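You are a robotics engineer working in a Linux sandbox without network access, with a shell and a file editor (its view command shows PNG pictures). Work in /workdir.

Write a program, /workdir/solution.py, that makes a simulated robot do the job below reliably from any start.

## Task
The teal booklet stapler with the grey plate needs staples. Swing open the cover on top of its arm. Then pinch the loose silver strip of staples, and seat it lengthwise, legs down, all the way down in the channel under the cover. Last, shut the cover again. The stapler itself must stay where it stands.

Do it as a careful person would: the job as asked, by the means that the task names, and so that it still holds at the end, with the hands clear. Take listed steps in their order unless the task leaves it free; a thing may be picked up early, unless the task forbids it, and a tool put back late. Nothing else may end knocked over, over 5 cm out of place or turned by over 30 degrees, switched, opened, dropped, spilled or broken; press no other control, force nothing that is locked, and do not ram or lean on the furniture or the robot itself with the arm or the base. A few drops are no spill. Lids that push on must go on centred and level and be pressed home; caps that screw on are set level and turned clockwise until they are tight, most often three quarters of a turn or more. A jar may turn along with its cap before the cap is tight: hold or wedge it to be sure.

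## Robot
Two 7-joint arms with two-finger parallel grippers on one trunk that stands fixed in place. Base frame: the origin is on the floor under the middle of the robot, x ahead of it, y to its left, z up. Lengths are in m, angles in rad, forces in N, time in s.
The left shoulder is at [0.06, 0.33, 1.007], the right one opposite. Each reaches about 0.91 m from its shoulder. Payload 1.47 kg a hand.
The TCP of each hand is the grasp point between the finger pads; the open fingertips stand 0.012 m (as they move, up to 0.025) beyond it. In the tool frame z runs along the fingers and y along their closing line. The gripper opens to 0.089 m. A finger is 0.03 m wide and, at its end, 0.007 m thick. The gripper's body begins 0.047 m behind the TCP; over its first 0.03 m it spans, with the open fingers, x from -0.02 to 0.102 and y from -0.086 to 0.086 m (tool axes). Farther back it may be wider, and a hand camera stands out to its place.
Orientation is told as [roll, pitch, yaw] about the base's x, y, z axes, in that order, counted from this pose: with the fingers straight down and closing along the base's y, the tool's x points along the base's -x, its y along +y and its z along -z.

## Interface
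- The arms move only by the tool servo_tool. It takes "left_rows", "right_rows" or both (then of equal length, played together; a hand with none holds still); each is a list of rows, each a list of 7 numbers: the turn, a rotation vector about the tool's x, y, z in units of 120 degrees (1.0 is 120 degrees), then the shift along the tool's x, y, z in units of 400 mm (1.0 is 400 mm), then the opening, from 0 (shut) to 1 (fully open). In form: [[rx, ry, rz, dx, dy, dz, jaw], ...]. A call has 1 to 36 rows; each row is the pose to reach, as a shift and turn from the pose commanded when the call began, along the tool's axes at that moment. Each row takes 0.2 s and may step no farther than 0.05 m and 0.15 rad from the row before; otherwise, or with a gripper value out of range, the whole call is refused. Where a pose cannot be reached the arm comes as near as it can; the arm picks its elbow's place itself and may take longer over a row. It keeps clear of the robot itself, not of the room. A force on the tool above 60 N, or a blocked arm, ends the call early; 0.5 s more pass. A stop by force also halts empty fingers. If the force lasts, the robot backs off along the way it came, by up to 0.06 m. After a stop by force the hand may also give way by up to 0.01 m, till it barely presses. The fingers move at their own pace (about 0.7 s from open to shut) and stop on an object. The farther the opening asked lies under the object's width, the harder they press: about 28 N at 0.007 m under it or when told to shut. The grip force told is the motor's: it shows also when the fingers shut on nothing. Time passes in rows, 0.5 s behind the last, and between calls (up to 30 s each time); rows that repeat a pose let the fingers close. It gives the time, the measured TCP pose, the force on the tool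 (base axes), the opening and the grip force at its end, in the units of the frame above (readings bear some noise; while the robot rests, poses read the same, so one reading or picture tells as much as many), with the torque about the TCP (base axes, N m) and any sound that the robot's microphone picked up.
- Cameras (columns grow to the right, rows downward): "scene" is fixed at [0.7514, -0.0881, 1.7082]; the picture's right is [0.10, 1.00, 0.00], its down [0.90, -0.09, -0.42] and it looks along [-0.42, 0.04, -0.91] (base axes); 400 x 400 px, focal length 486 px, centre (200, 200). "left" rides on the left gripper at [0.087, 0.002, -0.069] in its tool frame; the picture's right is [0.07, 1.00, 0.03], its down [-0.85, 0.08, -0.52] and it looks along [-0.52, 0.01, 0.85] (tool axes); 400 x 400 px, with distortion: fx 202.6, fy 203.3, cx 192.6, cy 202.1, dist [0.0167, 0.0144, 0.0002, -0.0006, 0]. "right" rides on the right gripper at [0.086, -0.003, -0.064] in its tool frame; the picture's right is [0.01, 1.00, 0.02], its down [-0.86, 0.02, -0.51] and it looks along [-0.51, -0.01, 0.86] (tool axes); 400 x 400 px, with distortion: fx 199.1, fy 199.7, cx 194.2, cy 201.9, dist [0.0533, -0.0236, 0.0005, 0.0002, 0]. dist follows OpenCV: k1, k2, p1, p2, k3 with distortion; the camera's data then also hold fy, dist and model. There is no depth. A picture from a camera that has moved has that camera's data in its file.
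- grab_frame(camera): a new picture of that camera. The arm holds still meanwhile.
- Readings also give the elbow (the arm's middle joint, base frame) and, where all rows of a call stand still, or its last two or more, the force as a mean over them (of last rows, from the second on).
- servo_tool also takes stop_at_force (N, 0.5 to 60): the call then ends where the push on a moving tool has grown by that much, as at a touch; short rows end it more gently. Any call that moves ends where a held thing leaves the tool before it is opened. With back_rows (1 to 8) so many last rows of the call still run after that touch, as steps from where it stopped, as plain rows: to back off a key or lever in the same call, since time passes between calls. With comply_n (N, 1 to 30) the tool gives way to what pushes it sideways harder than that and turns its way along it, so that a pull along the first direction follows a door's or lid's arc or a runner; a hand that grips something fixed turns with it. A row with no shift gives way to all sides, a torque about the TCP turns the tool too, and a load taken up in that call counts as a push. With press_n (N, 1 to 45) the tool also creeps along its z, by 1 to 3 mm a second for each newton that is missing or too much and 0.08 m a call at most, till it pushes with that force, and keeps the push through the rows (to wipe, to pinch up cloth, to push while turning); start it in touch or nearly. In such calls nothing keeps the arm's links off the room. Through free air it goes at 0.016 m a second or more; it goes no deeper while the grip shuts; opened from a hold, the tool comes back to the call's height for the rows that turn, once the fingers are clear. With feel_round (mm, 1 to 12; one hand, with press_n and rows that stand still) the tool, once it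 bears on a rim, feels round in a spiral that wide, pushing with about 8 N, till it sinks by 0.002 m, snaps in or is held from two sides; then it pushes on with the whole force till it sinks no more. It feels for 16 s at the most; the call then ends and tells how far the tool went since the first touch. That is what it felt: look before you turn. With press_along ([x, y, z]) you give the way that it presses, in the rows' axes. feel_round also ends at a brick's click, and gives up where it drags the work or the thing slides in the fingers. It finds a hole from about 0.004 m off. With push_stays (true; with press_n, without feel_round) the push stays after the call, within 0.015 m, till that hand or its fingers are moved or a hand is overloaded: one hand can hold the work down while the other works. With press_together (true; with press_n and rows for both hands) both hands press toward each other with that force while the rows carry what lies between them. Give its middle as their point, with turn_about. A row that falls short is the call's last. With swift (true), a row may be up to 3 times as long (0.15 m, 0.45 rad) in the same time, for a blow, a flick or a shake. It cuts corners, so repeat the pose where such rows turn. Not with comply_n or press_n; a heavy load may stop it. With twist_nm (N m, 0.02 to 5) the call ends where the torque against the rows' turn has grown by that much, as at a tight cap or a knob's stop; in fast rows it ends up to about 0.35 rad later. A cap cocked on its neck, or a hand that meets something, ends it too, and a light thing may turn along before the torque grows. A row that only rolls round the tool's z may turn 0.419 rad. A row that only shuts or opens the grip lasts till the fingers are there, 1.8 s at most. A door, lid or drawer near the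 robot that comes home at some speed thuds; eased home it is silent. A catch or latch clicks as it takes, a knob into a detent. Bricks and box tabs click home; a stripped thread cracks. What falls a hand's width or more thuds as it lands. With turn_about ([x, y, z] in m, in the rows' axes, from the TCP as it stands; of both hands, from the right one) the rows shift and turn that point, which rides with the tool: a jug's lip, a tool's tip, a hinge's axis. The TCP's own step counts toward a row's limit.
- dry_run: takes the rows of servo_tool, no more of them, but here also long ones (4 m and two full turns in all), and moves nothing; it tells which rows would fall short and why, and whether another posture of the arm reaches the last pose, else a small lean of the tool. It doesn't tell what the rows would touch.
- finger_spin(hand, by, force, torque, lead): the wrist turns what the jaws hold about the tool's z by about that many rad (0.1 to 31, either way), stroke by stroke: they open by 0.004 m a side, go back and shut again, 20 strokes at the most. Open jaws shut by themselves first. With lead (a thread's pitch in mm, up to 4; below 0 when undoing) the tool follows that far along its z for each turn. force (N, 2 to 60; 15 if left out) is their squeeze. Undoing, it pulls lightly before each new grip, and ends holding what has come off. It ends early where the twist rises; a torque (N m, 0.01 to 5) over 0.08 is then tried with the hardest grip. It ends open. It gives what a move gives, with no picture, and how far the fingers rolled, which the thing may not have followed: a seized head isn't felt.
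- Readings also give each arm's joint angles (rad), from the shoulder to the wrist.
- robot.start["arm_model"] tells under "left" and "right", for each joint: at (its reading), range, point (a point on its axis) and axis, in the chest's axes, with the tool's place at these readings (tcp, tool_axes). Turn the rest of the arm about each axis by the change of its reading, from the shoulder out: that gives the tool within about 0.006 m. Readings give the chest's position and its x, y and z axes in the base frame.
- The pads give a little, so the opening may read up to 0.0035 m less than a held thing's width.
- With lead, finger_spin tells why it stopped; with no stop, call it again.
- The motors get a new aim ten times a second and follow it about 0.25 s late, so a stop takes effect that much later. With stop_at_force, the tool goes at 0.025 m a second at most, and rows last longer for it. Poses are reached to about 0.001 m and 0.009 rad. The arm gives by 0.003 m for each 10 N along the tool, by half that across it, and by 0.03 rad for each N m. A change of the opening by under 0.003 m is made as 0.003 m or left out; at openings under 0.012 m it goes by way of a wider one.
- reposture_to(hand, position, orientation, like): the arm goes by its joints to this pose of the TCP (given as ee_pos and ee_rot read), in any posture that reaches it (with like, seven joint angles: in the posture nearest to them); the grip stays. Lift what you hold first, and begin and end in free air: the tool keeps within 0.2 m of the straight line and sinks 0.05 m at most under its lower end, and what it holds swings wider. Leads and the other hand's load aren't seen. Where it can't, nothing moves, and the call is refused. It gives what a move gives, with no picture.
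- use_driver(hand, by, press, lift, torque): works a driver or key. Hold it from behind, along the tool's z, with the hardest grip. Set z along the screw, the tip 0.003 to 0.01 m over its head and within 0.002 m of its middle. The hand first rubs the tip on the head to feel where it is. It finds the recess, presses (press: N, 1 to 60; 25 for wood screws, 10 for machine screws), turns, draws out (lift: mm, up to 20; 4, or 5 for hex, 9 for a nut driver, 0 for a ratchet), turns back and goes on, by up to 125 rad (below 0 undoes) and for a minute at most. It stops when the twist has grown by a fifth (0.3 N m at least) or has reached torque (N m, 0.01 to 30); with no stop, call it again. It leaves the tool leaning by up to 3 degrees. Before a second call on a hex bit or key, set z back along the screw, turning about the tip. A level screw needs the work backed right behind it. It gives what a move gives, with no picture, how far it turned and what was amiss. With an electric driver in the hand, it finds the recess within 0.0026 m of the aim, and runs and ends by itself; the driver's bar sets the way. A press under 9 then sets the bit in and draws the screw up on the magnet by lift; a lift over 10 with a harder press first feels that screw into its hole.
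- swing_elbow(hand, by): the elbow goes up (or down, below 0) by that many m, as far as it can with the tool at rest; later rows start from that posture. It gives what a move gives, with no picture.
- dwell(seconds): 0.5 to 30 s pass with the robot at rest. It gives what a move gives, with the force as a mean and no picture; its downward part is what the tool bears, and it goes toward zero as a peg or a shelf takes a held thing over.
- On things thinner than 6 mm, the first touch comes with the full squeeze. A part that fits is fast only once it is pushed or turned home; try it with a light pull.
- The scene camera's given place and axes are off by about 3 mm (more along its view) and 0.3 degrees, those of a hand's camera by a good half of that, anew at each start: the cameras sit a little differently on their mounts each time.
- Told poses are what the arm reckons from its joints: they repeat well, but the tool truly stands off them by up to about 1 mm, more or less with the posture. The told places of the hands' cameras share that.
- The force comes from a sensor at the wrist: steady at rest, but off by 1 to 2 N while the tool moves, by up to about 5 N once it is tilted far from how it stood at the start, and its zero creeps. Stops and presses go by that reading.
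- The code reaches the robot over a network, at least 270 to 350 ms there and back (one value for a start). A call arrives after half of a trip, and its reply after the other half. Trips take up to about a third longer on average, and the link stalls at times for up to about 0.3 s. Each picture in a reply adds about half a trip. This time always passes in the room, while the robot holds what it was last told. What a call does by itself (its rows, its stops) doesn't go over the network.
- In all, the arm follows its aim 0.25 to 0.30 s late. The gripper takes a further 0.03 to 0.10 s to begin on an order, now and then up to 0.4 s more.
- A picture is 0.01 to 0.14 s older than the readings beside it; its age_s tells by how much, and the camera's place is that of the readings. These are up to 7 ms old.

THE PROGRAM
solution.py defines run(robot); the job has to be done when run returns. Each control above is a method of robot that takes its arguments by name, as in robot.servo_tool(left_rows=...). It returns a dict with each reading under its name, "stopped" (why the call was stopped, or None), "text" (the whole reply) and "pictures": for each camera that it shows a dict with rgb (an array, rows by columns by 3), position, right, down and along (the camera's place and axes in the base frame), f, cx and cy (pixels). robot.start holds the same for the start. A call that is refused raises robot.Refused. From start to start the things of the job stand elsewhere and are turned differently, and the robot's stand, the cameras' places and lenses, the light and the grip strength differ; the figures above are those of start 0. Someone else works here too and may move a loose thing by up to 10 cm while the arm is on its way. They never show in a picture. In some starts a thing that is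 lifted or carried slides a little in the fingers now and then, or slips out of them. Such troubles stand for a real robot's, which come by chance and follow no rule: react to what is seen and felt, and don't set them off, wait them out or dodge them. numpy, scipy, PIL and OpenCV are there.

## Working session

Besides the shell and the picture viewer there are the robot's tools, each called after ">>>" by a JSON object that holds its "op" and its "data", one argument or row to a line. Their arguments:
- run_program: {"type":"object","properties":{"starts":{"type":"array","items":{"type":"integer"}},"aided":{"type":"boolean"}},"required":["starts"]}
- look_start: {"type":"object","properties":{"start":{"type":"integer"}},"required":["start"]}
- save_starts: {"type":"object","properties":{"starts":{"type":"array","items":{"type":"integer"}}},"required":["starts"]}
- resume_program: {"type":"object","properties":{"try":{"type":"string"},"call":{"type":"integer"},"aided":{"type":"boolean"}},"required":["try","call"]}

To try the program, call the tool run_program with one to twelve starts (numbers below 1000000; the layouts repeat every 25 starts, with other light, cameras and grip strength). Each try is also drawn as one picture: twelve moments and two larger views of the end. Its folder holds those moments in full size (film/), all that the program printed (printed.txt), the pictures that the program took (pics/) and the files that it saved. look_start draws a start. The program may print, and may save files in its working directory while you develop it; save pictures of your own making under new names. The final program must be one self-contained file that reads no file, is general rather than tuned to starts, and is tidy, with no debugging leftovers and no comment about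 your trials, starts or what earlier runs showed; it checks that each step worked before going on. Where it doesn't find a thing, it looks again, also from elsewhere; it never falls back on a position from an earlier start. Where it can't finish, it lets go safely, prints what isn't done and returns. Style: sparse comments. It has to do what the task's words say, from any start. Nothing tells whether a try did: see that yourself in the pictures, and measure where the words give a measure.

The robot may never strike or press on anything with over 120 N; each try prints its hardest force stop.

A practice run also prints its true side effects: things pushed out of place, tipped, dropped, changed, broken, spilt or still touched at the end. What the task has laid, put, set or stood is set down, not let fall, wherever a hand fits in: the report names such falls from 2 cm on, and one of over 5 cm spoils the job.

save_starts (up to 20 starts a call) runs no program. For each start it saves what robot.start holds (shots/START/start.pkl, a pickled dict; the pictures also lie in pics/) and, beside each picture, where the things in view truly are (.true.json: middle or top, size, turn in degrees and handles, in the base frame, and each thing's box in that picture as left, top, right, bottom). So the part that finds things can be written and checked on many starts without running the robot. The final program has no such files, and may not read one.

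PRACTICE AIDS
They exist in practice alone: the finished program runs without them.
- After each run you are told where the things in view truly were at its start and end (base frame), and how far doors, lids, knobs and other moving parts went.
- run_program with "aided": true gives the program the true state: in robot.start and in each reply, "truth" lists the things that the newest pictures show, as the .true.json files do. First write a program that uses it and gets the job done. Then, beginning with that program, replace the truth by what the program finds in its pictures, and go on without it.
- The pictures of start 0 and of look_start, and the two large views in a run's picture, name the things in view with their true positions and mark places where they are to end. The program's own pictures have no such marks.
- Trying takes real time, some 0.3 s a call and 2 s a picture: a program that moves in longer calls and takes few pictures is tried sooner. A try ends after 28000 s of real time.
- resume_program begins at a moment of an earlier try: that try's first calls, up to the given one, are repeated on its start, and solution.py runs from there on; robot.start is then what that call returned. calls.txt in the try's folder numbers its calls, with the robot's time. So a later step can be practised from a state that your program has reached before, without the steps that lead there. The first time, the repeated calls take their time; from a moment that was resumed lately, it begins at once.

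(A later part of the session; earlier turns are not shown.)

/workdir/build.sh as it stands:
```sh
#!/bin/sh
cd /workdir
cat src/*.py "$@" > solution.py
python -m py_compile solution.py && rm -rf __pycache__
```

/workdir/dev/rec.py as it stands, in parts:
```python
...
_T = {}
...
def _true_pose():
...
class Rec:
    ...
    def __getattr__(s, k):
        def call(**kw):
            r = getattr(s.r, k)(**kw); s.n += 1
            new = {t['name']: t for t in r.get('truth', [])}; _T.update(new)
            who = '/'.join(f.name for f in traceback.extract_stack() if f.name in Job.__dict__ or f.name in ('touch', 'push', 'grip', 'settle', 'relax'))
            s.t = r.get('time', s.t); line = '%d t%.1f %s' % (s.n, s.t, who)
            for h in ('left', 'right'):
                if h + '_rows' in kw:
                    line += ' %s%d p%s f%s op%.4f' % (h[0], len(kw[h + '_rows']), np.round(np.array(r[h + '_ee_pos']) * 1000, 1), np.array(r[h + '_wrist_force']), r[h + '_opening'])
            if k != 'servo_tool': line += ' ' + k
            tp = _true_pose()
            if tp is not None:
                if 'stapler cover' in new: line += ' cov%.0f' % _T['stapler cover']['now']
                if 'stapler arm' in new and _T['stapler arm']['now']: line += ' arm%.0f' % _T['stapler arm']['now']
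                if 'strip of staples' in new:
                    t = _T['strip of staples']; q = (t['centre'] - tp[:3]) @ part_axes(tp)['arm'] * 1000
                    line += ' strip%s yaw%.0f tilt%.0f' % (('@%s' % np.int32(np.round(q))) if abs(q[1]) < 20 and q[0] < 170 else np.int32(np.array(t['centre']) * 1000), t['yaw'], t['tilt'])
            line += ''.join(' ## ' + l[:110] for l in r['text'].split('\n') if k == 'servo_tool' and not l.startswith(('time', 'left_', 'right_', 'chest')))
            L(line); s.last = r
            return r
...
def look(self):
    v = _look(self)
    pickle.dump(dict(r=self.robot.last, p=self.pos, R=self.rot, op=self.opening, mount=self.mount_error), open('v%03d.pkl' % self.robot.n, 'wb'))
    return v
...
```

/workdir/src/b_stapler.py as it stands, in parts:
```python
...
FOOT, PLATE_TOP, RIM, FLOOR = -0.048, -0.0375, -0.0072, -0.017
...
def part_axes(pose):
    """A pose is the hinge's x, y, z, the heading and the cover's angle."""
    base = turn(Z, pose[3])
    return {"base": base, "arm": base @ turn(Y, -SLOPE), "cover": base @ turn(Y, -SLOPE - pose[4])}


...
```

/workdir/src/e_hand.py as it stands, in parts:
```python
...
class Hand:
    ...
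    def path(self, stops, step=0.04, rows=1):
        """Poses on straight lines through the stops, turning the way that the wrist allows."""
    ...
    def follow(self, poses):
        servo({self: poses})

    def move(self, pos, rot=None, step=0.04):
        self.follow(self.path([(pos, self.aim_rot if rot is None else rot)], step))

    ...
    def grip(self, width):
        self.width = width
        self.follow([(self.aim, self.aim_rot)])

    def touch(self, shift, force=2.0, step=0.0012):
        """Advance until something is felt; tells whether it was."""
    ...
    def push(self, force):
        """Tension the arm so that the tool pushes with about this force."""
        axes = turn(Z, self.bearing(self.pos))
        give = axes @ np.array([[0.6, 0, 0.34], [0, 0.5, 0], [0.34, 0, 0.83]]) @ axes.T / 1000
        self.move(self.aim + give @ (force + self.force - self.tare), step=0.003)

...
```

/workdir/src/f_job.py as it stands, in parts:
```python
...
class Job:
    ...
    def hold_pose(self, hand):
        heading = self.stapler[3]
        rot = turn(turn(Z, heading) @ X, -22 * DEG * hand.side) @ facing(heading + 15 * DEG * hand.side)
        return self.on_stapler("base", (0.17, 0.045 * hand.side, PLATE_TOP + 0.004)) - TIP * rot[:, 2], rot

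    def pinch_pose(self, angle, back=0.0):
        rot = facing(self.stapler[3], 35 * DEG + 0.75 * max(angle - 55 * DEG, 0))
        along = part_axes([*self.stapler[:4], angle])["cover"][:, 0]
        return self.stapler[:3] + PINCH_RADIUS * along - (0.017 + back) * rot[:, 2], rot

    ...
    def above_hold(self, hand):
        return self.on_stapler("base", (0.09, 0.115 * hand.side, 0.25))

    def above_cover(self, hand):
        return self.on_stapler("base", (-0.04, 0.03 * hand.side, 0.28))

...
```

```bash
cd /workdir && tail -n +28 runs/054_start11/log.txt | sed 's/  */ /g' | cut -c1-200
```

```text
28 t34.5 find_things/survey grab_frame cov-0 strip[526 299 803] yaw-11 tilt0
 fit [507.5 -38.5 845.8 19.5 0.1] d [-1.5 -2.2 -5.2 -0.5 0.1] ag 0.83 err [-0.5 1.5 -2.2 -0.2 0.1]
 afar [('0.90', [526.0, 300.0, 798.0], 168), ('0.39', [516.0, 472.0, 798.0], 108), ('0.38', [728.0, -118.0, 798.0], 92), ('0.36', [848.0, -88.0, 798.0], 172)]
29 t48.3 open_cover/take_cover/park/travel r11 p[ 360.2 -420. 1170.5] f[-0.1 0.1 0.4] op0.0887 cov-0 strip[526 299 803] yaw-11 tilt0 ## right joints allow a turn about the tool's z of: [4.538, -4.189]
30 t53.0 open_cover/take_cover l15 p[650.1 71.1 848.9] f[ 0.2 0.4 -1. ] op0.0000 cov-0 strip[526 299 803] yaw-11 tilt0 ## left joints allow a turn about the tool's z of: [4.538, -2.618]
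31 t55.5 open_cover/take_cover/touch l13 p[649.7 70.6 837.6] f[-0.1 0.3 0. ] op0.0000 cov-0 strip[526 299 803] yaw-11 tilt0 ## left joints allow a turn about the tool's z of: [4.538, -2.618] ## stoppe
32 t57.1 open_cover/take_cover/push l3 p[649.3 70.8 837.5] f[-0.3 0.7 5.7] op0.0000 cov-0 strip[526 299 803] yaw-11 tilt0 ## left joints allow a turn about the tool's z of: [4.538, -2.618]
33 t58.8 open_cover/take_cover/push l4 p[648.8 70.9 837.4] f[ 1.3 -1.2 15.2] op0.0000 cov-0 strip[526 299 803] yaw-11 tilt0 ## left joints allow a turn about the tool's z of: [4.538, -2.618]
34 t60.8 open_cover/take_cover/push l5 p[648.4 71. 836.7] f[ 0.2 -0.5 28.7] op0.0000 cov-0 strip[526 299 803] yaw-11 tilt0 ## left joints allow a turn about the tool's z of: [4.538, -2.618]
35 t65.2 open_cover/take_cover r17 p[596.9 -6.7 928.1] f[-0.6 1. 0.2] op0.0461 cov-0 strip[526 299 803] yaw-11 tilt0 ## right joints allow a turn about the tool's z of: [3.491, -4.014]
36 t65.2 open_cover/take_cover grab_frame cov-0 strip[526 299 803] yaw-11 tilt0
 fit [508.1 -41.1 846. 19.5 -0. ] d [ 0.6 -2.6 0.2 0. -0.1] ag 0.76 err [ 0.1 -1.1 -2. -0.2 -0. ]
37 t67.8 open_cover/take_cover r5 p[624.2 0.7 887.3] f[-0.3 1. -0.2] op0.0461 cov-0 strip[526 299 803] yaw-11 tilt0 ## right joints allow a turn about the tool's z of: [3.665, -4.189]
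38 t69.1 open_cover/take_cover/grip r1 p[624. -0.5 887.5] f[-2. -0.8 1.7] op0.0320 cov-0 strip[526 299 803] yaw-11 tilt0 ## right joints allow a turn about the tool's z of: [3.665, -4.189]
39 t70.5 open_cover/push r2 p[623.9 -0.5 887.8] f[-1.2 0.4 -3.5] op0.0320 cov0 strip[526 299 803] yaw-11 tilt0 ## right joints allow a turn about the tool's z of: [3.665, -4.189]
40 t71.6 open_cover/push r1 p[623.8 -0.4 888.6] f[-1.9 -1.3 -7.1] op0.0320 cov0 strip[526 299 803] yaw-11 tilt0 ## right joints allow a turn about the tool's z of: [3.665, -4.189]
41 t72.7 open_cover/push r1 p[622.6 -1.1 893.4] f[-2.2 -0.5 -2.8] op0.0320 cov2 strip[526 299 803] yaw-11 tilt0 ## right joints allow a turn about the tool's z of: [3.665, -4.189]
42 t74.2 open_cover/push r3 p[622. -1.3 896.6] f[-3.6 0. -4.6] op0.0320 cov4 strip[526 299 803] yaw-11 tilt0 ## right joints allow a turn about the tool's z of: [3.665, -4.189]
43 t80.5 open_cover/swing r27 p[458.4 -58.7 989. ] f[2.5 2.2 3.2] op0.0320 cov94 strip[526 299 803] yaw-11 tilt0 ## right joints allow a turn about the tool's z of: [0.524, -6.283]
44 t81.8 open_cover/leave_cover/relax r2 p[458.8 -58.5 989.4] f[ 3.1 3.4 -4.4] op0.0320 cov94 strip[526 299 803] yaw-11 tilt0 ## right joints allow a turn about the tool's z of: [0.524, -6.283]
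45 t83.1 open_cover/leave_cover/grip r1 p[458.1 -58.7 990.3] f[-0.5 2.7 0.3] op0.0496 cov94 strip[526 299 803] yaw-11 tilt0 ## right joints allow a turn about the tool's z of: [0.524, -6.283]
46 t84.7 open_cover/leave_cover r3 p[ 415. -74. 1009.7] f[-0.5 2.4 0.6] op0.0496 cov94 strip[526 299 803] yaw-11 tilt0 ## right joints allow a turn about the tool's z of: [0.873, -6.283]
47 t84.7 open_cover/leave_cover grab_frame cov94 strip[526 299 803] yaw-11 tilt0
48 t87.9 open_cover/leave_cover r4 p[ 479.8 -82.7 1127.1] f[-0.6 2.5 0.6] op0.0496 cov94 strip[526 299 803] yaw-11 tilt0 ## right joints allow a turn about the tool's z of: [1.047, -6.283]
49 t91.8 open_cover/leave_cover/park/travel r15 p[ 359.6 -420.1 1169.4] f[ 0. -0.1 0.4] op0.0496 cov94 strip[526 299 803] yaw-11 tilt0 ## right joints allow a turn about the tool's z of: [0.524, -5.76
50 t93.9 open_cover/leave_cover/relax l6 p[648.4 71.5 837.4] f[ 0.5 -1.2 1.6] op0.0000 cov94 strip[526 299 803] yaw-11 tilt0 ## left joints allow a turn about the tool's z of: [4.538, -2.618]
51 t96.4 open_cover/leave_cover l8 p[ 554.5 97.9 1095.9] f[-0.2 -0.2 -1.1] op0.0000 cov94 strip[526 299 803] yaw-11 tilt0 ## left joints allow a turn about the tool's z of: [3.84, -2.094]
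52 t96.4 open_cover/leave_cover grab_frame cov94 strip[526 299 803] yaw-11 tilt0
 fit [507.1 -40.6 846.3 19.7 93.2] d [-1. 0.5 0.2 0.2 -0.8] ag 0.76 err [-0.9 -0.6 -1.7 -0.1 -0.5]
53 t101.8 seat_strip/reach_strip/sight_strip/hover/travel l16 p[526.3 301.1 904.4] f[-0.4 -0.3 0.4] op0.0320 cov94 strip[526 299 803] yaw-11 tilt0 ## left joints allow a turn about the tool's z of: [2
54 t101.8 seat_strip/reach_strip/sight_strip/hover grab_frame cov94 strip[526 299 803] yaw-11 tilt0
 near r0.03 0.92 [525. 299. 797.8] 168
55 t105.6 seat_strip/reach_strip/hover/travel l5 p[525.3 300.6 836.7] f[ 0. -0.2 0.3] op0.0320 cov94 strip[526 299 803] yaw-11 tilt0 ## left joints allow a turn about the tool's z of: [2.967, -3.316]
56 t105.6 seat_strip/reach_strip/hover grab_frame cov94 strip[526 299 803] yaw-11 tilt0
 near r0.02 0.83 [524. 299. 797.8] 168
57 t108.3 seat_strip/lift_strip/settle l1 p[524.8 300. 833.8] f[-0.5 -0.4 0.3] op0.0320 cov94 strip[526 299 803] yaw-11 tilt0 ## left joints allow a turn about the tool's z of: [2.967, -3.316]
58 t110.2 seat_strip/lift_strip/settle l1 p[523.4 298.8 830.9] f[-0.3 -0.1 0. ] op0.0320 cov94 strip[526 299 803] yaw-11 tilt0 ## left joints allow a turn about the tool's z of: [2.967, -3.316]
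59 t111.3 seat_strip/lift_strip/settle l1 p[523.5 298.8 833.2] f[ 0.1 -0.4 -0.1] op0.0320 cov94 strip[526 299 803] yaw-11 tilt0 ## left joints allow a turn about the tool's z of: [2.967, -3.316]
60 t114.1 seat_strip/lift_strip/touch l17 p[523.8 299. 824.6] f[-0.3 -0.3 0.7] op0.0320 cov94 strip[526 299 803] yaw-11 tilt0 ## left joints allow a turn about the tool's z of: [2.967, -3.316] ## stop
61 t115.2 seat_strip/lift_strip l1 p[523.7 299. 826.5] f[ 0.1 -0.1 0. ] op0.0320 cov94 strip[526 299 803] yaw-11 tilt0 ## left joints allow a turn about the tool's z of: [2.967, -3.316]
62 t116.5 seat_strip/lift_strip/grip l1 p[523.8 299.1 826.6] f[ 0. -0.3 0. ] op0.0128 cov94 strip[526 299 803] yaw-12 tilt0 ## left joints allow a turn about the tool's z of: [2.967, -3.316]
63 t118.0 seat_strip/lift_strip l3 p[524. 299. 846.8] f[-0.4 -0.5 0.1] op0.0128 cov94 strip[525 299 823] yaw-12 tilt0 ## left joints allow a turn about the tool's z of: [2.967, -3.142]
64 t122.0 seat_strip/lay_in/travel l15 p[591.5 -9.7 912.2] f[-0.5 -0.3 -0.1] op0.0128 cov94 strip@[102 0 22] yaw19 tilt11 ## left joints allow a turn about the tool's z of: [4.538, -2.094]
65 t122.0 seat_strip/lay_in grab_frame cov94 strip@[102 0 23] yaw19 tilt11
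 fit [506.6 -39.5 846.7 19.5 93.2] d [-0.5 1.2 0.4 -0.3 0. ] ag 0.77 err [-1.4 0.5 -1.3 -0.4 -0.5]
66 t124.2 seat_strip/lay_in/settle l3 p[595.3 -6.9 890. ] f[-0.3 -0.2 0.1] op0.0128 cov94 strip@[102 2 -1] yaw19 tilt11 ## left joints allow a turn about the tool's z of: [4.538, -2.094]
67 t125.3 seat_strip/lay_in/settle l1 p[596.2 -8.1 891.3] f[-0.2 0. -0.2] op0.0128 cov94 strip@[102 1 1] yaw19 tilt11 ## left joints allow a turn about the tool's z of: [4.538, -2.094]
68 t125.3 seat_strip/lay_in grab_frame cov94 strip@[102 1 0] yaw19 tilt11
 fit [506.5 -39.5 847.1 19.4 93.2] d [-0.1 -0. 0.4 -0.1 0. ] ag 0.77 err [-1.5 0.5 -0.9 -0.5 -0.5]
69 t127.1 seat_strip/lay_in/settle l1 p[595.4 -7.3 888.6] f[-0.4 -0.3 -0.5] op0.0128 cov94 strip@[102 1 -1] yaw19 tilt11 ## left joints allow a turn about the tool's z of: [4.538, -2.094]
70 t128.3 seat_strip/lay_in/settle l1 p[596.4 -8.2 891.2] f[-0.1 0. -0.2] op0.0128 cov94 strip@[103 0 1] yaw19 tilt11 ## left joints allow a turn about the tool's z of: [4.538, -2.094]
71 t130.9 seat_strip/lay_in/touch l14 p[598. -7.4 884.8] f[-0.5 -0.1 0.3] op0.0128 cov94 strip@[103 0 -6] yaw19 tilt11 ## left joints allow a turn about the tool's z of: [4.538, -2.094] ## stopped in 
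72 t132.2 seat_strip/lay_in/grip l1 p[597.9 -7.5 884.9] f[-0.6 -0.2 0.5] op0.0172 cov94 strip@[ 94 1 -14] yaw17 tilt11 ## left joints allow a turn about the tool's z of: [4.538, -2.094]
73 t134.2 seat_strip/lay_in l5 p[589.6 -9.4 923.6] f[-0.2 -0.5 -0.5] op0.0172 cov94 strip@[ 94 1 -14] yaw17 tilt11 ## left joints allow a turn about the tool's z of: [4.363, -2.094]
74 t134.2 seat_strip/lay_in grab_frame cov94 strip@[ 94 1 -14] yaw17 tilt11
75 t136.4 seat_strip/check_seated l1 p[561.4 -18.7 897.9] f[-0.5 -0.2 -0.2] op0.0000 cov94 strip@[ 94 1 -14] yaw17 tilt11 ## left joints allow a turn about the tool's z of: [4.538, -2.094]
76 t137.8 seat_strip/check_seated/settle l2 p[563.3 -18.5 887.5] f[-0.2 0.1 -0.1] op0.0000 cov94 strip@[ 94 1 -14] yaw17 tilt11 ## left joints allow a turn about the tool's z of: [4.538, -2.618]
77 t138.9 seat_strip/check_seated/settle l1 p[563.9 -19.3 886.5] f[-0.2 0. 0.3] op0.0000 cov94 strip@[ 94 1 -14] yaw17 tilt11 ## left joints allow a turn about the tool's z of: [4.538, -2.618]
78 t140.1 seat_strip/check_seated/settle l1 p[565.5 -19. 887.8] f[ 0. -0.3 -0.3] op0.0000 cov94 strip@[ 94 1 -14] yaw17 tilt11 ## left joints allow a turn about the tool's z of: [4.538, -2.618]
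79 t144.2 seat_strip/check_seated/touch l23 p[567.6 -18.8 873.8] f[-0.6 -0.3 0.3] op0.0000 cov94 strip@[ 94 1 -14] yaw17 tilt11 ## left joints allow a turn about the tool's z of: [4.538, -2.618] ## st
80 t145.8 seat_strip/check_seated l3 p[561. -18.8 897.4] f[-0.4 -0.1 -0.2] op0.0000 cov94 strip@[ 94 1 -14] yaw17 tilt11 ## left joints allow a turn about the tool's z of: [4.538, -2.618]
81 t147.1 seat_strip/check_seated l1 p[591.5 -8.1 914. ] f[-0.3 -0.1 -0.2] op0.0000 cov94 strip@[ 94 1 -14] yaw17 tilt11 ## left joints allow a turn about the tool's z of: [4.538, -2.094]
82 t150.8 shut_cover/take_cover l13 p[647.6 68.3 849. ] f[-0.2 0.3 -0.6] op0.0000 cov94 strip@[ 94 1 -14] yaw17 tilt11 ## left joints allow a turn about the tool's z of: [4.538, -2.618]
83 t153.5 shut_cover/take_cover/touch l13 p[648.2 69. 837.1] f[-0.4 0. -0.4] op0.0000 cov94 strip@[ 94 1 -14] yaw17 tilt11 ## left joints allow a turn about the tool's z of: [4.538, -2.618] ## stopped
84 t155.0 shut_cover/take_cover/push l3 p[647.5 69.3 837.1] f[-0.3 0. 6.1] op0.0000 cov94 strip@[ 94 1 -14] yaw17 tilt11 ## left joints allow a turn about the tool's z of: [4.538, -2.618]
85 t156.7 shut_cover/take_cover/push l4 p[647. 69.4 836.9] f[-0.4 0.5 17.3] op0.0000 cov94 strip@[ 94 1 -14] yaw17 tilt11 ## left joints allow a turn about the tool's z of: [4.538, -2.618]
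86 t158.6 shut_cover/take_cover/push l5 p[646.5 69.5 836.8] f[ 0.1 -0.9 28.2] op0.0000 cov94 strip@[ 94 1 -14] yaw17 tilt11 ## left joints allow a turn about the tool's z of: [4.538, -2.793]
87 t162.3 shut_cover/take_cover r14 p[ 418.3 -69.9 1008.4] f[-0.3 2.5 0.7] op0.0456 cov94 strip@[ 94 1 -14] yaw17 tilt11 ## right joints allow a turn about the tool's z of: [0.873, -6.283]
88 t162.3 shut_cover/take_cover grab_frame cov94 strip@[ 94 1 -14] yaw17 tilt11
 fit [508. -40.4 847.2 19.6 93.8] d [ 1.5 -0.9 0. 0.2 0.6] ag 0.75 err [-0. -0.4 -0.8 -0.2 0. ]
89 t164.8 shut_cover/take_cover r5 p[461.2 -56.4 985.4] f[-0.5 2.5 0.4] op0.0456 cov94 strip@[ 94 1 -14] yaw17 tilt11 ## right joints allow a turn about the tool's z of: [0.524, -6.283]
90 t166.1 shut_cover/take_cover/grip r1 p[461.5 -56.9 985.7] f[-0.8 2.8 2.4] op0.0320 cov94 strip@[ 72 1 -14] yaw17 tilt11 ## right joints allow a turn about the tool's z of: [0.524, -6.283]
91 t172.4 shut_cover/swing r27 p[619.5 -1.9 894.4] f[-5.6 -3.9 0.9] op0.0320 cov4 strip@[ 29 1 -14] yaw17 tilt11 ## right joints allow a turn about the tool's z of: [3.665, -4.189]
92 t174.0 shut_cover/push r3 p[619.3 -2. 894.5] f[2.2 1.6 3.2] op0.0320 cov4 strip@[ 30 0 -14] yaw17 tilt11 ## right joints allow a turn about the tool's z of: [3.665, -4.189]
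93 t175.1 shut_cover/push r1 p[619.9 -1.8 892.6] f[2. 2.7 3. ] op0.0320 cov3 strip@[ 30 0 -14] yaw17 tilt11 ## right joints allow a turn about the tool's z of: [3.665, -4.189]
94 t176.4 shut_cover/push r2 p[620.3 -1.6 890.3] f[1.2 3.3 5.1] op0.0320 cov2 strip@[ 30 0 -14] yaw17 tilt11 ## right joints allow a turn about the tool's z of: [3.665, -4.189]
95 t177.8 shut_cover/push r2 p[620.8 -1.5 888. ] f[0.7 2.5 7.3] op0.0320 cov1 strip@[ 29 1 -14] yaw17 tilt11 ## right joints allow a turn about the tool's z of: [3.665, -4.189]
96 t179.0 shut_cover/push r2 p[621.3 -1.4 885.1] f[1.1 3.2 8.2] op0.0320 cov0 strip@[ 29 1 -14] yaw17 tilt11 ## right joints allow a turn about the tool's z of: [3.665, -4.189] ## heard: click
97 t180.6 shut_cover/push r3 p[621.4 -1.4 884.8] f[-3.4 1.7 1.5] op0.0320 cov-0 strip@[ 30 0 -14] yaw17 tilt11 ## right joints allow a turn about the tool's z of: [3.665, -4.189]
98 t181.6 shut_cover/leave_cover/relax r1 p[621.4 -1.3 884.9] f[-1.6 -0.5 0.3] op0.0320 cov0 strip@[ 30 0 -14] yaw17 tilt11 ## right joints allow a turn about the tool's z of: [3.665, -4.189]
99 t183.0 shut_cover/leave_cover/grip r1 p[621.4 -0.5 885.4] f[-0.2 0.8 0.3] op0.0496 cov-0 strip@[ 30 0 -14] yaw17 tilt11 ## right joints allow a turn about the tool's z of: [3.665, -4.189]
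100 t184.7 shut_cover/leave_cover r3 p[594.3 -10.6 926.4] f[-0.1 1.2 -0.2] op0.0496 cov-0 strip@[ 30 0 -14] yaw17 tilt11 ## right joints allow a turn about the tool's z of: [3.665, -4.014]
101 t184.7 shut_cover/leave_cover grab_frame cov-0 strip@[ 30 0 -14] yaw17 tilt11
102 t187.7 shut_cover/leave_cover r7 p[ 480.2 -81.9 1127.7] f[-0.5 1.1 0. ] op0.0496 cov-0 strip@[ 30 0 -14] yaw17 tilt11 ## right joints allow a turn about the tool's z of: [3.665, -4.014]
103 t191.8 shut_cover/leave_cover/park/travel r15 p[ 359.2 -419.9 1169.1] f[0.1 0.1 0.2] op0.0496 cov-0 strip@[ 30 0 -14] yaw17 tilt11 ## right joints allow a turn about the tool's z of: [4.538, -4.18
104 t193.9 shut_cover/leave_cover/relax l6 p[646.1 69.7 837.5] f[-0.2 -0.2 0.2] op0.0000 cov-0 strip@[ 30 0 -14] yaw17 tilt11 ## left joints allow a turn about the tool's z of: [4.538, -2.618]
105 t197.2 shut_cover/leave_cover l8 p[ 553.2 98.3 1096.3] f[-0.2 -0.5 -0.2] op0.0000 cov-0 strip@[ 30 0 -14] yaw17 tilt11 ## left joints allow a turn about the tool's z of: [3.84, -2.094]
106 t197.2 shut_cover/leave_cover grab_frame cov-0 strip@[ 30 0 -14] yaw17 tilt11
 fit [507.5 -40.5 847.2 19.5 -1.1] d [-0.5 -0.1 0. -0.1 -1.1] ag 0.73 err [ 0.5 -1.5 -0.8 0.1 -1.1]
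107 t203.3 withdraw/park/travel l17 p[ 358.9 420.6 1168.8] f[-0.4 -0.4 -0.4] op0.0000 cov-0 strip@[ 30 0 -14] yaw17 tilt11 ## left joints allow a turn about the tool's z of: [4.189, -4.712]
```

```bash
cd /workdir && for d in runs/02[1-9]* runs/03* runs/04* runs/05[01]*; do echo "== $d: $(grep -v '^hold' $d/printed.txt | tr '\n' '|' | sed 's/  */ /g' | cut -c1-330)"; done | cut -c4- | head -70
```

```text
runs/021_start25: zero [-0.32 -0.19 -0.04] rub [-2.1 -0.05 3.87] rub [1.06 0.09 2.85] rub [-1.81 -0.06 3.81] rub [0.93 0.19 3.18] |110 [110, 110, 110, 110, 110, 110]|
runs/022_start1: zero [-0.06 -0.1 0.22] rub [-2.01 0.15 4.87] rub [ 1.35 -0.11 3.3 ] rub [-1.95 0.15 4.66] rub [1.49 0.19 3.48] |110 [110, 110, 110, 110, 110, 110]|
runs/023_start3: rim 203.2 [112.2 1.1 -7.3] [0.1 0.5 0.7] 0.0127 rel 204.8 [ 86.5 -0.4 -13.9] [ 0.3 -0. 0.3] 0.0 29|lift 206.8 [87.2 -0.2 -8.5] [0.1 0.1 0.2] 0.0 29 [29, 29, 29, 29, 29]|
runs/024_start3: rim 203.0 [112.2 0.9 -7.2] [0.1 0. 0.5] 0.0127 rel 204.7 [ 87.4 -0.6 -12. ] [ 0.2 -0.4 2.7] 0.0 50|lift 206.7 [86.8 -0.3 -8.5] [ 0.2 -0. 0.1] 0.0 29 [29, 29, 29, 29, 29]|
runs/027_start3: zero [ 0.09 -0.11 -0.02] rub [-1.7 0.23 4.3 ] rub [1.86 0.34 3.71] rub [-1.82 -0.56 4.43] rub [1.92 0.34 4.01] |44 [44, 44, 44, 44, 44, 44]|
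runs/028_start25: rim 64.1 [112.6 -0.3 -7.6] [-0.4 -0.5 0.4] 0.0127 rel 65.9 [89.6 -0.5 -7.7] [0.4 1.1 7.4] 0.0127 89|lift 68.0 [87.5 -0.1 -7.8] [0.7 0.4 1.8] 0.0127 87 [87, 87, 87, 87, 87]|
runs/029_start25: rim 63.4 [111.8 -0.5 -7.5] [-0.5 -0.3 0.2] 0.0127 rel 65.1 [89.4 -0.6 -7.8] [0. 1.1 6.9] 0.0127 89|lift 67.2 [87.8 -0.1 -7.8] [ 0.5 -0.7 1.2] 0.0127 89 [88, 88, 88, 88, 88]|
runs/030_start3: above [ 0.11 0.19 -0.02] 100 [100, 100]|91 [91, 91]|109 []|109 []|pressing [-0.81 -0.02 3.72] 101 [101, 101]|93 [93, 92]|108 []|102 []|above [ 0.3 0.08 -0.06] 101 [101, 101]|91 [91, 91]|108 []|101 []|over [0.9 0.2 0.4] [ 0. -0.001 0. ] None hold [0.2 0.5 1.6] [ 0.001 -0.001 0.022] stopped in row 12 (right hand): the force on the
runs/031_start10: 15 0.14 0.045 0 [21, 21, 21, 21, 21, 21, 21, 21]|15 0.14 0.045 90 [21, 21, 21, 21, 21, 21, 21, 21]|15 0.17 0.04 0 [21, 21, 21, 21, 21, 21, 21, 21]|15 0.17 0.04 90 [21, 21, 21, 21, 21, 21, 21, 21]|15 0.17 0.06 0 [21, 21, 21, 21, 21, 21, 21, 21]|15 0.17 0.06 90 [21, 21, 21, 21, 21, 21, 21, 21]|15 0.2 0.03 0 [228, 227, 224, 21, 21,
runs/032_start16: [-0.0001 -0.0522 -0.0003] stopped in row 34 (left hand): the force on the tool changed by as much as was asked (hand on the other arm); the commanded pose now lies on the row's line, as far along as the tool got|
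runs/033_start11: cross [[108, 89, 112, 112], [106, 98, 112, 112], [107, 99, 111, 112]]|108 102 [102, 102, 102, 102, 102] 102|
runs/033_start2: cross [[107, 88, 110, 110], [97, 96, 110, 110], [99, 99, 109, 109]]|109 89 [68, 29, 29, 29, 29] 29|
runs/033_start28: cross [[109, 106, 112, 112], [108, 107, 112, 112], [108, 105, 112, 112]]|105 99 [99, 99, 99, 99, 99] 99|
runs/033_start3: cross [[98, 88, 110, 98], [98, 88, 110, 110], [98, 88, 110, 110]]|109 83 [72, 58, 47, 35, 30] 30|
runs/033_start4: moved 0.012|cross [[108, 108, 107, 99], [107, 107, 108, 108], [108, 108, 108, 108]]|107 107 [107, 107, 107, 107, 107] 107|
runs/033_start5: moved 0.012|cross [[108, 88, 111, 111], [98, 88, 111, 111], [99, 88, 111, 111]]|107 75 [64, 57, 49, 41, 34] 29|
runs/033_start53: cross [[108, 107, 111, 111], [107, 106, 112, 112], [107, 107, 112, 112]]|108 102 [102, 102, 102, 102, 102] 102|
runs/033_start9: cross [[108, 106, 112, 112], [104, 104, 112, 112], [108, 108, 112, 112]]|110 106 [106, 106, 106, 106, 106] 106|
runs/034_start3: 0.001 [(78, 43, 43), (43, 43, 43), (43, 43, 43), (43, 43, 43), (43, 43, 43)]|0.004 [(43, 43, 43), (43, 43, 43), (43, 43, 43), (43, 43, 43), (43, 43, 43)]|0.012 [(43, 43, 43), (43, 43, 43), (43, 43, 43), (43, 43, 43), (43, 43, 43)]|43 [43, 43]|43 [43]|40 [40, 40]|sw60.0 [ 0.4 -0.3 0.8] 40 [40]|sw20.0 [-0.1 1.8 0.4] 42 [42]|42 [42
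runs/035_start3: rim [110.3 0.7 -7.7] [0.2 0.3 0.9] 0.036 0.001 [(94, 103, 103), (94, 103, 103), (94, 103, 104), (94, 103, 103), (94, 104, 104)]|0.004 [(94, 103, 103), (94, 103, 103), (94, 103, 103), (94, 103, 104), (94, 103, 103)]|0.012 [(94, 103, 103), (94, 103, 103), (95, 103, 104), (94, 104, 104), (94, 103, 103)]|60 [45, 45]|45 [45]|40 [40, 
runs/036_start3: 0.0015 up 0 [(110, 110, 110), (110, 110, 110), (110, 110, 110), (110, 99, 99)]|0.0015 up 3 [(110, 110, 110), (110, 110, 110), (110, 99, 99), (110, 98, 98)]|0.0015 down 0 [(123, 102, 99), (111, 98, 98), (110, 99, 98), (123, 100, 99)]|0.0015 down 10 [(110, 98, 99), (111, 98, 98), (123, 106, 99), (122, 105, 99)]|0.0035 up 0 [(103, 
runs/037_start3: 111 [111, 111]|111 [111]|40 [40]|40 [40, 40]|sw60.0 [ 0.9 -2.2 -0.4] 40 [40]|sw20.0 [-1.8 -3. 0. ] 41 [41]|41 [41]|
runs/038_start3: 111 [111, 111]|111 [111]|94.8 111; 94.8 111; 94.8 111; 94.8 111; 94.4 97; 93.7 43; 92.5 43; 91.4 43; 90.4 43; 89.5 43; 88.6 43; 87.7 43; 76.5 43; 67.0 43; 57.0 43; 46.9 43; 37.2 43; 27.2 43; |
runs/039_start3: at [105.8 -0.1 -7.9] [-0.9 1.4 4. ] 0.036 -0.0 [87, 87, 87, 87] [87, 87, 87, 87] [87, 87, 87, 87] |at [106.8 -0.6 -9.9] [0. 0.6 7.7] 0.0499 -0.0 [89, 89, 89, 89] [89, 89, 89, 89] [89, 89, 89, 89] |at [107.7 -1.3 -11. ] [0.9 0.3 7.7] 0.0504 -0.0 [91, 91, 91, 91] [91, 91, 91, 91] [91, 91, 91, 91] |at [110.4 -1.5 -11.1] [ 2.1 -0.2 
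runs/040_start28: 99 [99]|99 [99, 99]|sw30.0 [-2.2 -0.5 0.6] 29.7 False 99 [99, 99, 99, 99, 99, 99, 99, 99, 99, 99, 99, 99]|sw10.0 [-1.9 -0.4 0.6] 9.7 False 99 [99, 99, 99, 99, 99, 99, 99, 99, 99, 99, 99, 99]|sw6.0 [-1.7 -0.7 0.4] 6.2 False 99 [99, 99, 99, 99, 99, 99, 99, 99, 99, 99, 99, 100]|sw4.0 [-2.3 -1. 0. ] 4.3 False 100 [100, 100, 100, 100
runs/041_start3: rim [113.6 0.8 -7.3] [0.4 0.4 0.5] 0.0127 rel [37.7 -1.4 -9.7] [-0.8 0.1 4.1] 0.0 34 95.0|
runs/042_start3: zero [39.1 0.3 -4.1] [0. 0.1 0.1] 0.0 |touch [26.5 0.1 -9.3] [-0. 0.1 0.8] 0.0 drag [33.2 -0.4 -9.6] [ 0.3 -0. 1.3] 0.0 29 drag [39.1 -0.1 -9.4] [-0. 0. 1.5] 0.0 29 29 97.9|touch [26.6 -1. -9.6] [0.1 0.1 0.2] 0.0 drag [33.4 -1.2 -9.6] [-0.3 0.2 2.8] 0.0 29 drag [38.8 -1.6 -9.7] [-1.1 -0.3 4. ] 0.0 29 29 98.0|touch [26.8 -1. -9.5
runs/044_start28: 99 [99]|None 99 [99, 99, 99, 99, 99, 99]|p8 [ 1.3 -0.1 -1.1] None -0.0 False 99 [99, 99, 99, 99, 99, 99]|p6 [ 1.1 0.3 -1. ] None -0.0 False 99 [99, 99, 57966, 57966, 57966, 57966]|p5 [ 1.2 0.2 -0.9] None -0.0 False 57966 [57966, 57966, 57966, 57966, 57966, 57966]|p4 [ 1.2 0.3 -0.9] None -0.0 False 57966 [57966, 57966, 57966, 579
runs/045_start28: 99 [99]|99 [99, 99]|p-5 [-11.9 -7.6 18.2] 2.2 True 99 [99, 99, 99, 99, 99, 99, 99, 99, 99, 99, 99, 99]|98 [98, 57966, 57966, 57966, 57966, 57966]|
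runs/046_start3: rim [112.8 0.2 -6.2] [ 0.2 -0.1 0.4] 0.0127 dn [114.4 -0.8 -6.7] [0.2 0.3 3.8] 0.0127 -0.0 114|dn [114.5 -1. -6.9] [-1.6 1. 8.8] 0.0127 -0.0 115|dn [115.6 -1.6 -7.3] [-0.6 0.8 10.9] 0.0127 -0.0 116|dn [116.8 -1.8 -8.2] [-0.9 1.7 14.4] 0.0127 0.2 117|dn [117.9 -2. -9.8] [-0.3 2.4 16.1] 0.0127 0.8 119|dn [117.7 -1.9 -11.3] [-0.3 3
runs/047_start3: rim [111.7 0.7 -6.3] [0.3 0.1 0.3] 0.0127 dn [113.3 -1.5 -15. ] [ 4. 1.5 27.4] 0.0127 3.5 112/0/-14|rel [115.3 -2.3 -14.7] [ 6.5 -0.5 25.9] 0.0161 3.1 -0.03, -0.4699, 1.254]|left joints allow a turn about the tool's z of: [4.363, -2.967]|chest position: [-0.0003, -0.0001, 1.0068]|chest axes: [[1.0, 0.0, 0.0004], [0.0, 1.0, 0.0],
runs/048_start3: rim [113.8 0.4 -6.8] [0.1 0.1 0.6] 0.0127 rel [116.4 -0.5 -14.7] [ 0.2 5.8 31.5] 0.0137 4.3 78.8|92/0/-21 92/2/-18 91/1/-19 92/1/-19 92/1/-18|up [116.3 0.2 8. ] [ 0.2 0.5 -0.7] 0.0173 46/1/-14 30/-2/-14 29/-2/-15 29/-2/-15 29/-2/-15 29/-2/-15 29/-2/-15|
runs/049_start3: rim [76. -0.1 -7.3] [0.3 0.1 0.3] 0.0127 rel [114. 0.2 -6.8] [-0.1 0.2 0. ] 0.0199 29/1/-15 29/1/-15 29/1/-15 29/1/-15 29/1/-15|29/1/-15 29/1/-15 29/1/-15|29/1/-15 29/1/-15|True False None|30/1/-15 30/1/-15 30/1/-15 30/1/-15 30/1/-15 30/1/-15 30/1/-15|
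runs/050_start3: rim [76. 0.3 -7.4] [-0.2 0. 0.4] 0.0127 rel [113.4 -0.2 -6.2] [0. 0.1 0.1] 0.0199 30/-3/-15 30/-3/-15 30/-3/-15 30/-3/-15 30/-3/-15|30/-3/-15 30/-3/-15 30/-3/-15|
runs/051_start3: 
```

```bash
cd /workdir && for r in 021_start25 027_start3 037_start3 044_start28; do echo "=== $r"; sed -n '/^def run/,$p' runs/$r/solution.py | tail -n 22 | cut -c1-230; done; for r in 034_start3 035_start3 036_start3 040_start28 044_start28 051_start3; do echo "== $r"; cat runs/$r/printed.txt | sed 's/\(, [0-9]*\)\1\1\+/\1../g' | cut -c1-150 | tail -n 14; done
```

```text
=== 021_start25
def run(robot):
    L = Hand(robot, 'left'); L.jaw = 0.008 / 0.0889
    L.log = lambda r, tag='': print(tag, np.round(Q.T @ L.f, 2), end=' ') if tag else None
    T = truth(L.snap('c'))
    c = T['stapler cover']; piv = np.array(c['pivot']); yaw = D(T['stapler magazine']['yaw'] - 90)
    S = rot(UP, yaw); inc = D(11); Q = S @ rot(Y, -inc); R = ori(yaw, inc)
    def pos(r):
        t = truth(r)['strip of staples']; return int(np.round(Q.T @ (t['centre'] - piv) * 1000)[0])
    def watch(r, n=6):
        print(pos(r), [pos(robot.dry_run(left_rows=[[0, 0, 0, 0, 0, 0, 0.5]])) for k in range(n)])
    tip = lambda x, z: piv + Q @ [x, 0, z] - 0.0255 * R[:, 2]
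    L.go(tip(0.11, 0.01), R)
    R = rot(Q[:, 2], D(-80)) @ R
    L.go(tip(0.11, 0.002), R); L.play([(L.cp, R, L.jaw)] * 4, tag='zero')
    L.go(tip(0.11, -0.02), step=0.001, stop_at_force=2)
    p = L.cp - 0.0025 * Q[:, 2]
    L.go(p)
    for dx in (0.004, -0.004, 0.004, -0.004):
        L.play(L.line(p + dx * Q[:, 0], step=0.001) + [(p + dx * Q[:, 0], R, L.jaw)] * 4, tag='rub')
    L.go(p + 0.0025 * Q[:, 2]); print()
    watch(L.grip(0.07))
=== 027_start3
def run(robot):
    L = Hand(robot, 'left'); L.jaw = 0.008 / 0.0889
    L.log = lambda r, tag='': print(tag, np.round(Q.T @ L.f, 2), end=' ') if tag else None
    T = truth(L.snap('c'))
    c = T['stapler cover']; piv = np.array(c['pivot']); yaw = D((T.get('stapler magazine') or T['booklet stapler'])['yaw'] - 90)
    S = rot(UP, yaw); inc = D(11); Q = S @ rot(Y, -inc); R = ori(yaw, inc)
    def pos(r):
        t = truth(r)['strip of staples']; return int(np.round(Q.T @ (t['centre'] - piv) * 1000)[0])
    def watch(r, n=6):
        print(pos(r), [pos(robot.dry_run(left_rows=[[0, 0, 0, 0, 0, 0, 0.5]])) for k in range(n)])
    tip = lambda x, z: piv + Q @ [x, 0, z] - 0.0255 * R[:, 2]
    L.go(tip(0.11, 0.01), R)
    R = rot(Q[:, 2], D(-80)) @ R
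    L.go(tip(0.11, 0.002), R); L.play([(L.cp, R, L.jaw)] * 4, tag='zero')
    L.go(tip(0.11, -0.02), step=0.001, stop_at_force=2)
    p = L.cp - 0.0025 * Q[:, 2]
    L.go(p)
    for dx in (0.004, -0.004, 0.004, -0.004):
        L.play(L.line(p + dx * Q[:, 0], step=0.001) + [(p + dx * Q[:, 0], R, L.jaw)] * 4, tag='rub')
    L.go(p + 0.0025 * Q[:, 2]); print()
    watch(L.grip(0.07))
=== 037_start3
        return piv + S @ rot(Y, -a - inc) @ [0.135, 0, 0] - (back + 0.017) * R[:, 2], R
    def swing(a, b, dn=0.06, **kw):
        n = max(2, int(abs(b - a) / dn) + 1)
        return H.play([(*at(x), H.jaw) for x in np.linspace(a, b, n + 1)[1:]] + [(*at(b), H.jaw)] * 2, tag='sw%.1f' % np.degrees(b), **kw)
    L.go(tip(0.11, 0.01), R)
    R = rot(Q[:, 2], D(90)) @ R
    L.go(tip(0.11, 0.002), R)
    L.go(tip(0.11, -0.02), step=0.001, stop_at_force=2); L.snap('d')
    p = L.cp.copy(); X = Q[:, 0]
    L.grip(0.036); L.go(p - 0.01 * Q[:, 2], step=0.001, stop_at_force=2); p0 = L.cp.copy()
    p = p0 + 0.0012 * Q[:, 2]
    for k in range(8):
        L.go(p + 0.012 * X, step=0.004); a = dry(); L.go(p, step=0.004)
        if dry() > a - 3: break
    watch(L.go(L.cp + 0.03 * UP), 2)
    L.go(piv + S @ [0.14, 0.16, 0.1], ori(yaw - D(60), D(25))); watch(L.snap('e'), 1)
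    RH = rot(S[:, 0], -D(22)) @ ori(yaw + D(15), 0)
    q = piv + S @ [0.17, 0.05, -0.037] - 0.0257 * RH[:, 2]
    L.go(q + S @ [0, 0.06, 0.1], RH, jaw=0); L.go(q + 0.015 * UP)
    watch(L.go(q - 0.015 * UP, step=0.002, stop_at_force=3), 1); watch(L.go(L.cp - 0.012 * UP, step=0.002, tag='hold'), 1)
    H.go(at(a0, 0.04)[0] + 0.1 * UP, at(a0)[1], jaw=0.55); H.go(*at(a0, 0.04)); H.go(*at(a0)); watch(H.grip(0.029), 2)
    watch(swing(a0, D(60)), 1); watch(swing(D(60), D(20)), 1); watch(H.grip(0.05), 1)
=== 044_start28
    S = rot(UP, yaw); inc = D(11); Q = S @ rot(Y, -inc); R = ori(yaw, inc)
    def pos(r):
        t = truth(r).get('strip of staples'); return t and int(np.round(Q.T @ (t['centre'] - piv) * 1000)[0])
    dry = lambda: pos(robot.dry_run(left_rows=[[0, 0, 0, 0, 0, 0, 0.5]]))
    def watch(r, n=4): print(pos(r), [dry() for k in range(n)])
    tip = lambda x, z: piv + Q @ [x, 0, z] - 0.0255 * R[:, 2]
    def at(a, back=0.0):
        R = ori(yaw, D(35) + max(0, a - D(55)) * 0.75)
        return piv + S @ rot(Y, -a - inc) @ [0.135, 0, 0] - (back + 0.017) * R[:, 2], R
    def swing(a, b, dn=0.06, **kw):
        n = max(2, int(abs(b - a) / dn) + 1)
        return H.play([(*at(x), H.jaw) for x in np.linspace(a, b, n + 1)[1:]] + [(*at(b), H.jaw)] * 2, tag='sw%.1f' % np.degrees(b), **kw)
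    L.jaw = 1
    L.go(L.cp + 0.03 * UP)
    L.go(piv + S @ [0.14, 0.16, 0.1], ori(yaw - D(60), D(25))); watch(L.snap('e'), 1)
    RH = ori(yaw, D(20))
    push = lambda a: piv + S @ rot(Y, -a - inc) @ [0.135, 0, 0.007] - RH @ [0.015, 0, 0.0257]
    H.go(push(a0 + D(15)) + 0.1 * UP, RH, jaw=0); H.go(push(a0 + D(15))); H.go(push(a0 + D(5)))
    r = H.play([(push(a), RH, 0) for a in np.linspace(a0, D(12), 12)]); print(truth(r).get('stapler cover', {}).get('now'), end=' '); watch(r, 6)
    for b in (8, 6, 5, 4, 3, 2, 1, 0, -1, -2):
        r = H.go(push(D(b)), step=0.002, tag='p%d' % b); print(truth(r).get('stapler cover', {}).get('now'), truth(r).get('stapler arm', {}).get('now'), 'click' in r['text'], end=' '); watch(r, 6)
    watch(H.go(push(D(15))), 6)
== 034_start3
0.001 [(78, 43, 43), (43, 43, 43), (43, 43, 43), (43, 43, 43), (43, 43, 43)]
0.004 [(43, 43, 43), (43, 43, 43), (43, 43, 43), (43, 43, 43), (43, 43, 43)]
0.012 [(43, 43, 43), (43, 43, 43), (43, 43, 43), (43, 43, 43), (43, 43, 43)]
43 [43, 43]
43 [43]
40 [40, 40]
sw60.0 [ 0.4 -0.3  0.8] 40 [40]
sw20.0 [-0.1  1.8  0.4] 42 [42]
42 [42]
== 035_start3
rim [110.3   0.7  -7.7] [0.2 0.3 0.9] 0.036 0.001 [(94, 103, 103), (94, 103, 103), (94, 103, 104), (94, 103, 103), (94, 104, 104)]
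0.004 [(94, 103, 103), (94, 103, 103), (94, 103, 103), (94, 103, 104), (94, 103, 103)]
0.012 [(94, 103, 103), (94, 103, 103), (95, 103, 104), (94, 104, 104), (94, 103, 103)]
60 [45, 45]
45 [45]
40 [40, 40]
sw60.0 [0.9 0.4 1. ] 40 [40]
sw20.0 [ 0.1 -0.1 -0.5] 41 [41]
41 [41]
== 036_start3
0.0015 up 0 [(110, 110, 110), (110, 110, 110), (110, 110, 110), (110, 99, 99)]
0.0015 up 3 [(110, 110, 110), (110, 110, 110), (110, 99, 99), (110, 98, 98)]
0.0015 down 0 [(123, 102, 99), (111, 98, 98), (110, 99, 98), (123, 100, 99)]
0.0015 down 10 [(110, 98, 99), (111, 98, 98), (123, 106, 99), (122, 105, 99)]
0.0035 up 0 [(103, 95, 96), (108, 96, 96), (107, 95, 95), (108, 95, 95)]
0.0035 up 3 [(107, 107, 107), (108, 95, 95), (108, 95, 96), (107, 95, 95)]
0.0035 down 0 [(108, 95, 95), (107, 96, 96), (107, 96, 96), (108, 95, 95)]
0.0035 down 10 [(108, 95, 96), (107, 95, 95), (107, 107, 107), (107, 96, 96)]
51 [37, 37]
37 [37]
37 [37, 37]
sw60.0 [2.  1.1 2.5] 37 [37]
sw20.0 [-0.7  0.  -1.6] 38 [38]
38 [38]
== 040_start28
99 [99]
99 [99, 99]
sw30.0 [-2.2 -0.5  0.6] 29.7 False 99 [99, 99..]
sw10.0 [-1.9 -0.4  0.6] 9.7 False 99 [99, 99..]
sw6.0 [-1.7 -0.7  0.4] 6.2 False 99 [99, 99.., 100]
sw4.0 [-2.3 -1.   0. ] 4.3 False 100 [100, 100..]
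sw2.0 [-2.9 -1.7  0.9] 2.4 False 100 [100, 100..]
sw0.0 [-5.2 -1.9  3.7] 1.7 False 100 [100, 100..]
sw-2.0 [-4.1 -3.5  5.6] -0.0 True 100 [100, 100..]
100 [57966, 57966..]
57966 [57966, 57966..]
== 044_start28
99 [99]
None 99 [99, 99..]
p8 [ 1.3 -0.1 -1.1] None -0.0 False 99 [99, 99..]
p6 [ 1.1  0.3 -1. ] None -0.0 False 99 [99, 99, 57966..]
p5 [ 1.2  0.2 -0.9] None -0.0 False 57966 [57966, 57966..]
p4 [ 1.2  0.3 -0.9] None -0.0 False 57966 [57966, 57966..]
p3 [-0.5  0.   0.8] None -0.0 False 57966 [57966, 57966..]
p2 [ 0.2 -0.3  3.6] None -0.0 False 57966 [57966, 57966..]
p1 [-2.4 -1.7  4.9] None -0.0 False 57966 [57966, 57966..]
p0 [-2.3 -1.8  5.2] None -0.0 True 57966 [57966, 57966..]
p-1 [-5.  -3.8  9.7] None -0.0 False 57966 [57966, 57966..]
p-2 [-6.4 -5.  13. ] None -0.0 False 57966 [57966, 57966..]
57966 [57966, 57966..]
== 051_start3
```

```bash
cd /workdir && sed -i "s/('time', 'left_', 'right_', 'chest')))/('time', 'left_', 'right_', 'chest', 'left joints', 'right joints')))/" dev/rec.py && cat > dev/res2.py <<'E'


def setup(robot, lw=0.0, rw=0.05):
    global _log
    _log = open('log.txt', 'w')
    robot = Rec(robot); job = Job(robot); job.left.width, job.right.width = lw, rw
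    job.left.look(); robot.grab_frame(camera='scene'); job.stapler = _true_pose(); job.stapler[2] -= 0.001
    job.table = type('T', (), dict(z=job.stapler[2] + FOOT, obstacles=np.zeros((0, 3))))
    return robot, job
def sx():
    t = _T['strip of staples']; tp = _true_pose()
    return 'IN' if t['centre'][2] < 0 else int(round(((t['centre'] - tp[:3]) @ part_axes(tp)['arm'])[0] * 1000))
def watch(robot, tag, n=5):
    out = [sx()]
    for k in range(n):
        robot.dry_run(left_rows=[[0, 0, 0, 0, 0, 0, 0.5]]); out.append(sx())
    print(tag, 'cov%.1f' % _T['stapler cover']['now'], 'arm%.1f' % _T['stapler arm']['now'], *(out if len(set(out)) > 1 else out[:1]), end=' | ')
E
cat > dev/x1.py <<'E'
def run(robot):
    robot, job = setup(robot); L_, R_ = job.hands
    pos, rot = job.hold_pose(L_)
    L_.follow(L_.path([(job.above_hold(L_), rot), (pos + 0.012 * Z, rot)])); L_.tare = L_.force
    L_.touch(-0.025 * Z, force=3, step=0.002)
    for f in (8, 18, 32): L_.push(-f * Z)
    watch(robot, 'held', 2)
    a = job.stapler[4]; pos, rot = job.pinch_pose(a, 0.05); R_.width = 0.046
    R_.follow(R_.path([(job.above_cover(R_), rot), (pos, rot)])); R_.move(*job.pinch_pose(a), step=0.012)
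    for w in (0.040, 0.036, 0.033, 0.030, 0.046):
        R_.grip(w); watch(robot, 'w%.3f %.4f %s' % (w, R_.opening, robot.last['right_gripper_force']), 4)
    R_.grip(0.026); watch(robot, 'hard', 1); R_.grip(0.046); watch(robot, 'open', 6)
E
./build.sh dev/rec.py dev/res2.py dev/x1.py
```

```text
(no output)
```

>>> {"op": "resume_program", "data": {
  "try": "054_start11",
  "call": 81,
  "aided": true
}}

```text
start 11: the program crashed; ended at 160 s after 8 calls; force stops 0; side effects: stapler is still touched; picture: runs/055_start11/film.png
truly, at the start (base frame, m): stapler cover middle [0.58, -0.014, 0.864], turned to -0.0 degrees (shut 0.0, open 100.0); strip of staples middle [0.526, 0.299, 0.803], turned -11.0 degrees; stapler magazine top [0.589, -0.011, 0.848], turned 110.0 degrees; stapler arm middle [0.589, -0.011, 0.847], turned to -0.0 degrees (shut 0.0, open 11.0)
truly, at the end (base frame, m): stapler cover middle [0.488, -0.047, 0.924], turned to 93.8 degrees (shut 0.0, open 100.0); strip of staples middle [0.597, -0.007, 0.852], turned 17.0 degrees; stapler magazine top [0.589, -0.011, 0.848], turned 110.0 degrees; booklet stapler middle [0.618, 0.0, 0.831], turned 110.0 degrees; stapler arm middle [0.589, -0.011, 0.847], turned to -0.0 degrees (shut 0.0, open 11.0); pencil middle [0.879, 0.095, 0.804], turned 16.0 degrees; pencil middle [0.899, 0.146, 0.804], turned 22.0 degrees; pencil middle [0.869, 0.22, 0.804], turned -11.0 degrees; tag punch middle [0.821, -0.129, 0.825], turned -85.0 degrees; treat pouch middle [0.794, 0.324, 0.805]; treat pouch middle [0.938, 0.339, 0.805]; small parcel middle [0.785, 0.454, 0.833], turned 6.0 degrees; book middle [0.575, 0.491, 0.922], turned -62.0 degrees
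truly, parts that move: stapler cover turns from 0 (shut) to 100 (open) degrees: -0 at the start, -0 to 93.8 on the way, 93.8 at the end; stapler arm turns from 0 (shut) to 11 (open) degrees: -0 at the start, -0 to -0 on the way, -0 at the end; postal scale tare button slides from 0 (shut) to 2 (open) mm: -0 at the start, -0 to -0 on the way, -0 at the end; tag punch lever turns from 0 (shut) to 22 (open) degrees: -0 at the start, -0 to -0 on the way, -0 at the end; embosser lever turns from 0 (shut) to 20 (open) degrees: -0 at the start, -0 to -0 on the way, -0 at the end
Traceback (most recent call last):
  File "solution.py", line 1061, in run
    watch(robot, 'held', 2)
    ~~~~~^^^^^^^^^^^^^^^^^^
  File "solution.py", line 1053, in watch
    robot.dry_run(left_rows=[[0, 0, 0, 0, 0, 0, 0.5]]); out.append(sx())
    ~~~~~~~~~~~~~^^^^^^^^^^^^^^^^^^^^^^^^^^^^^^^^^^^^^
  File "solution.py", line 1002, in call
    line += ' %s%d p%s f%s op%.4f' % (h[0], len(kw[h + '_rows']), np.round(np.array(r[h + '_ee_pos']) * 1000, 1), np.array(r[h + '_wrist_force']), r[h + '_opening'])
                                                                                    ~^^^^^^^^^^^^^^^
KeyError: 'left_ee_pos'
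```

```bash
cd /workdir && sed -i "s/if h + '_rows' in kw:/if h + '_rows' in kw and k == 'servo_tool':/" dev/rec.py && ./build.sh dev/rec.py dev/res2.py dev/x1.py
```

```text
(no output)
```

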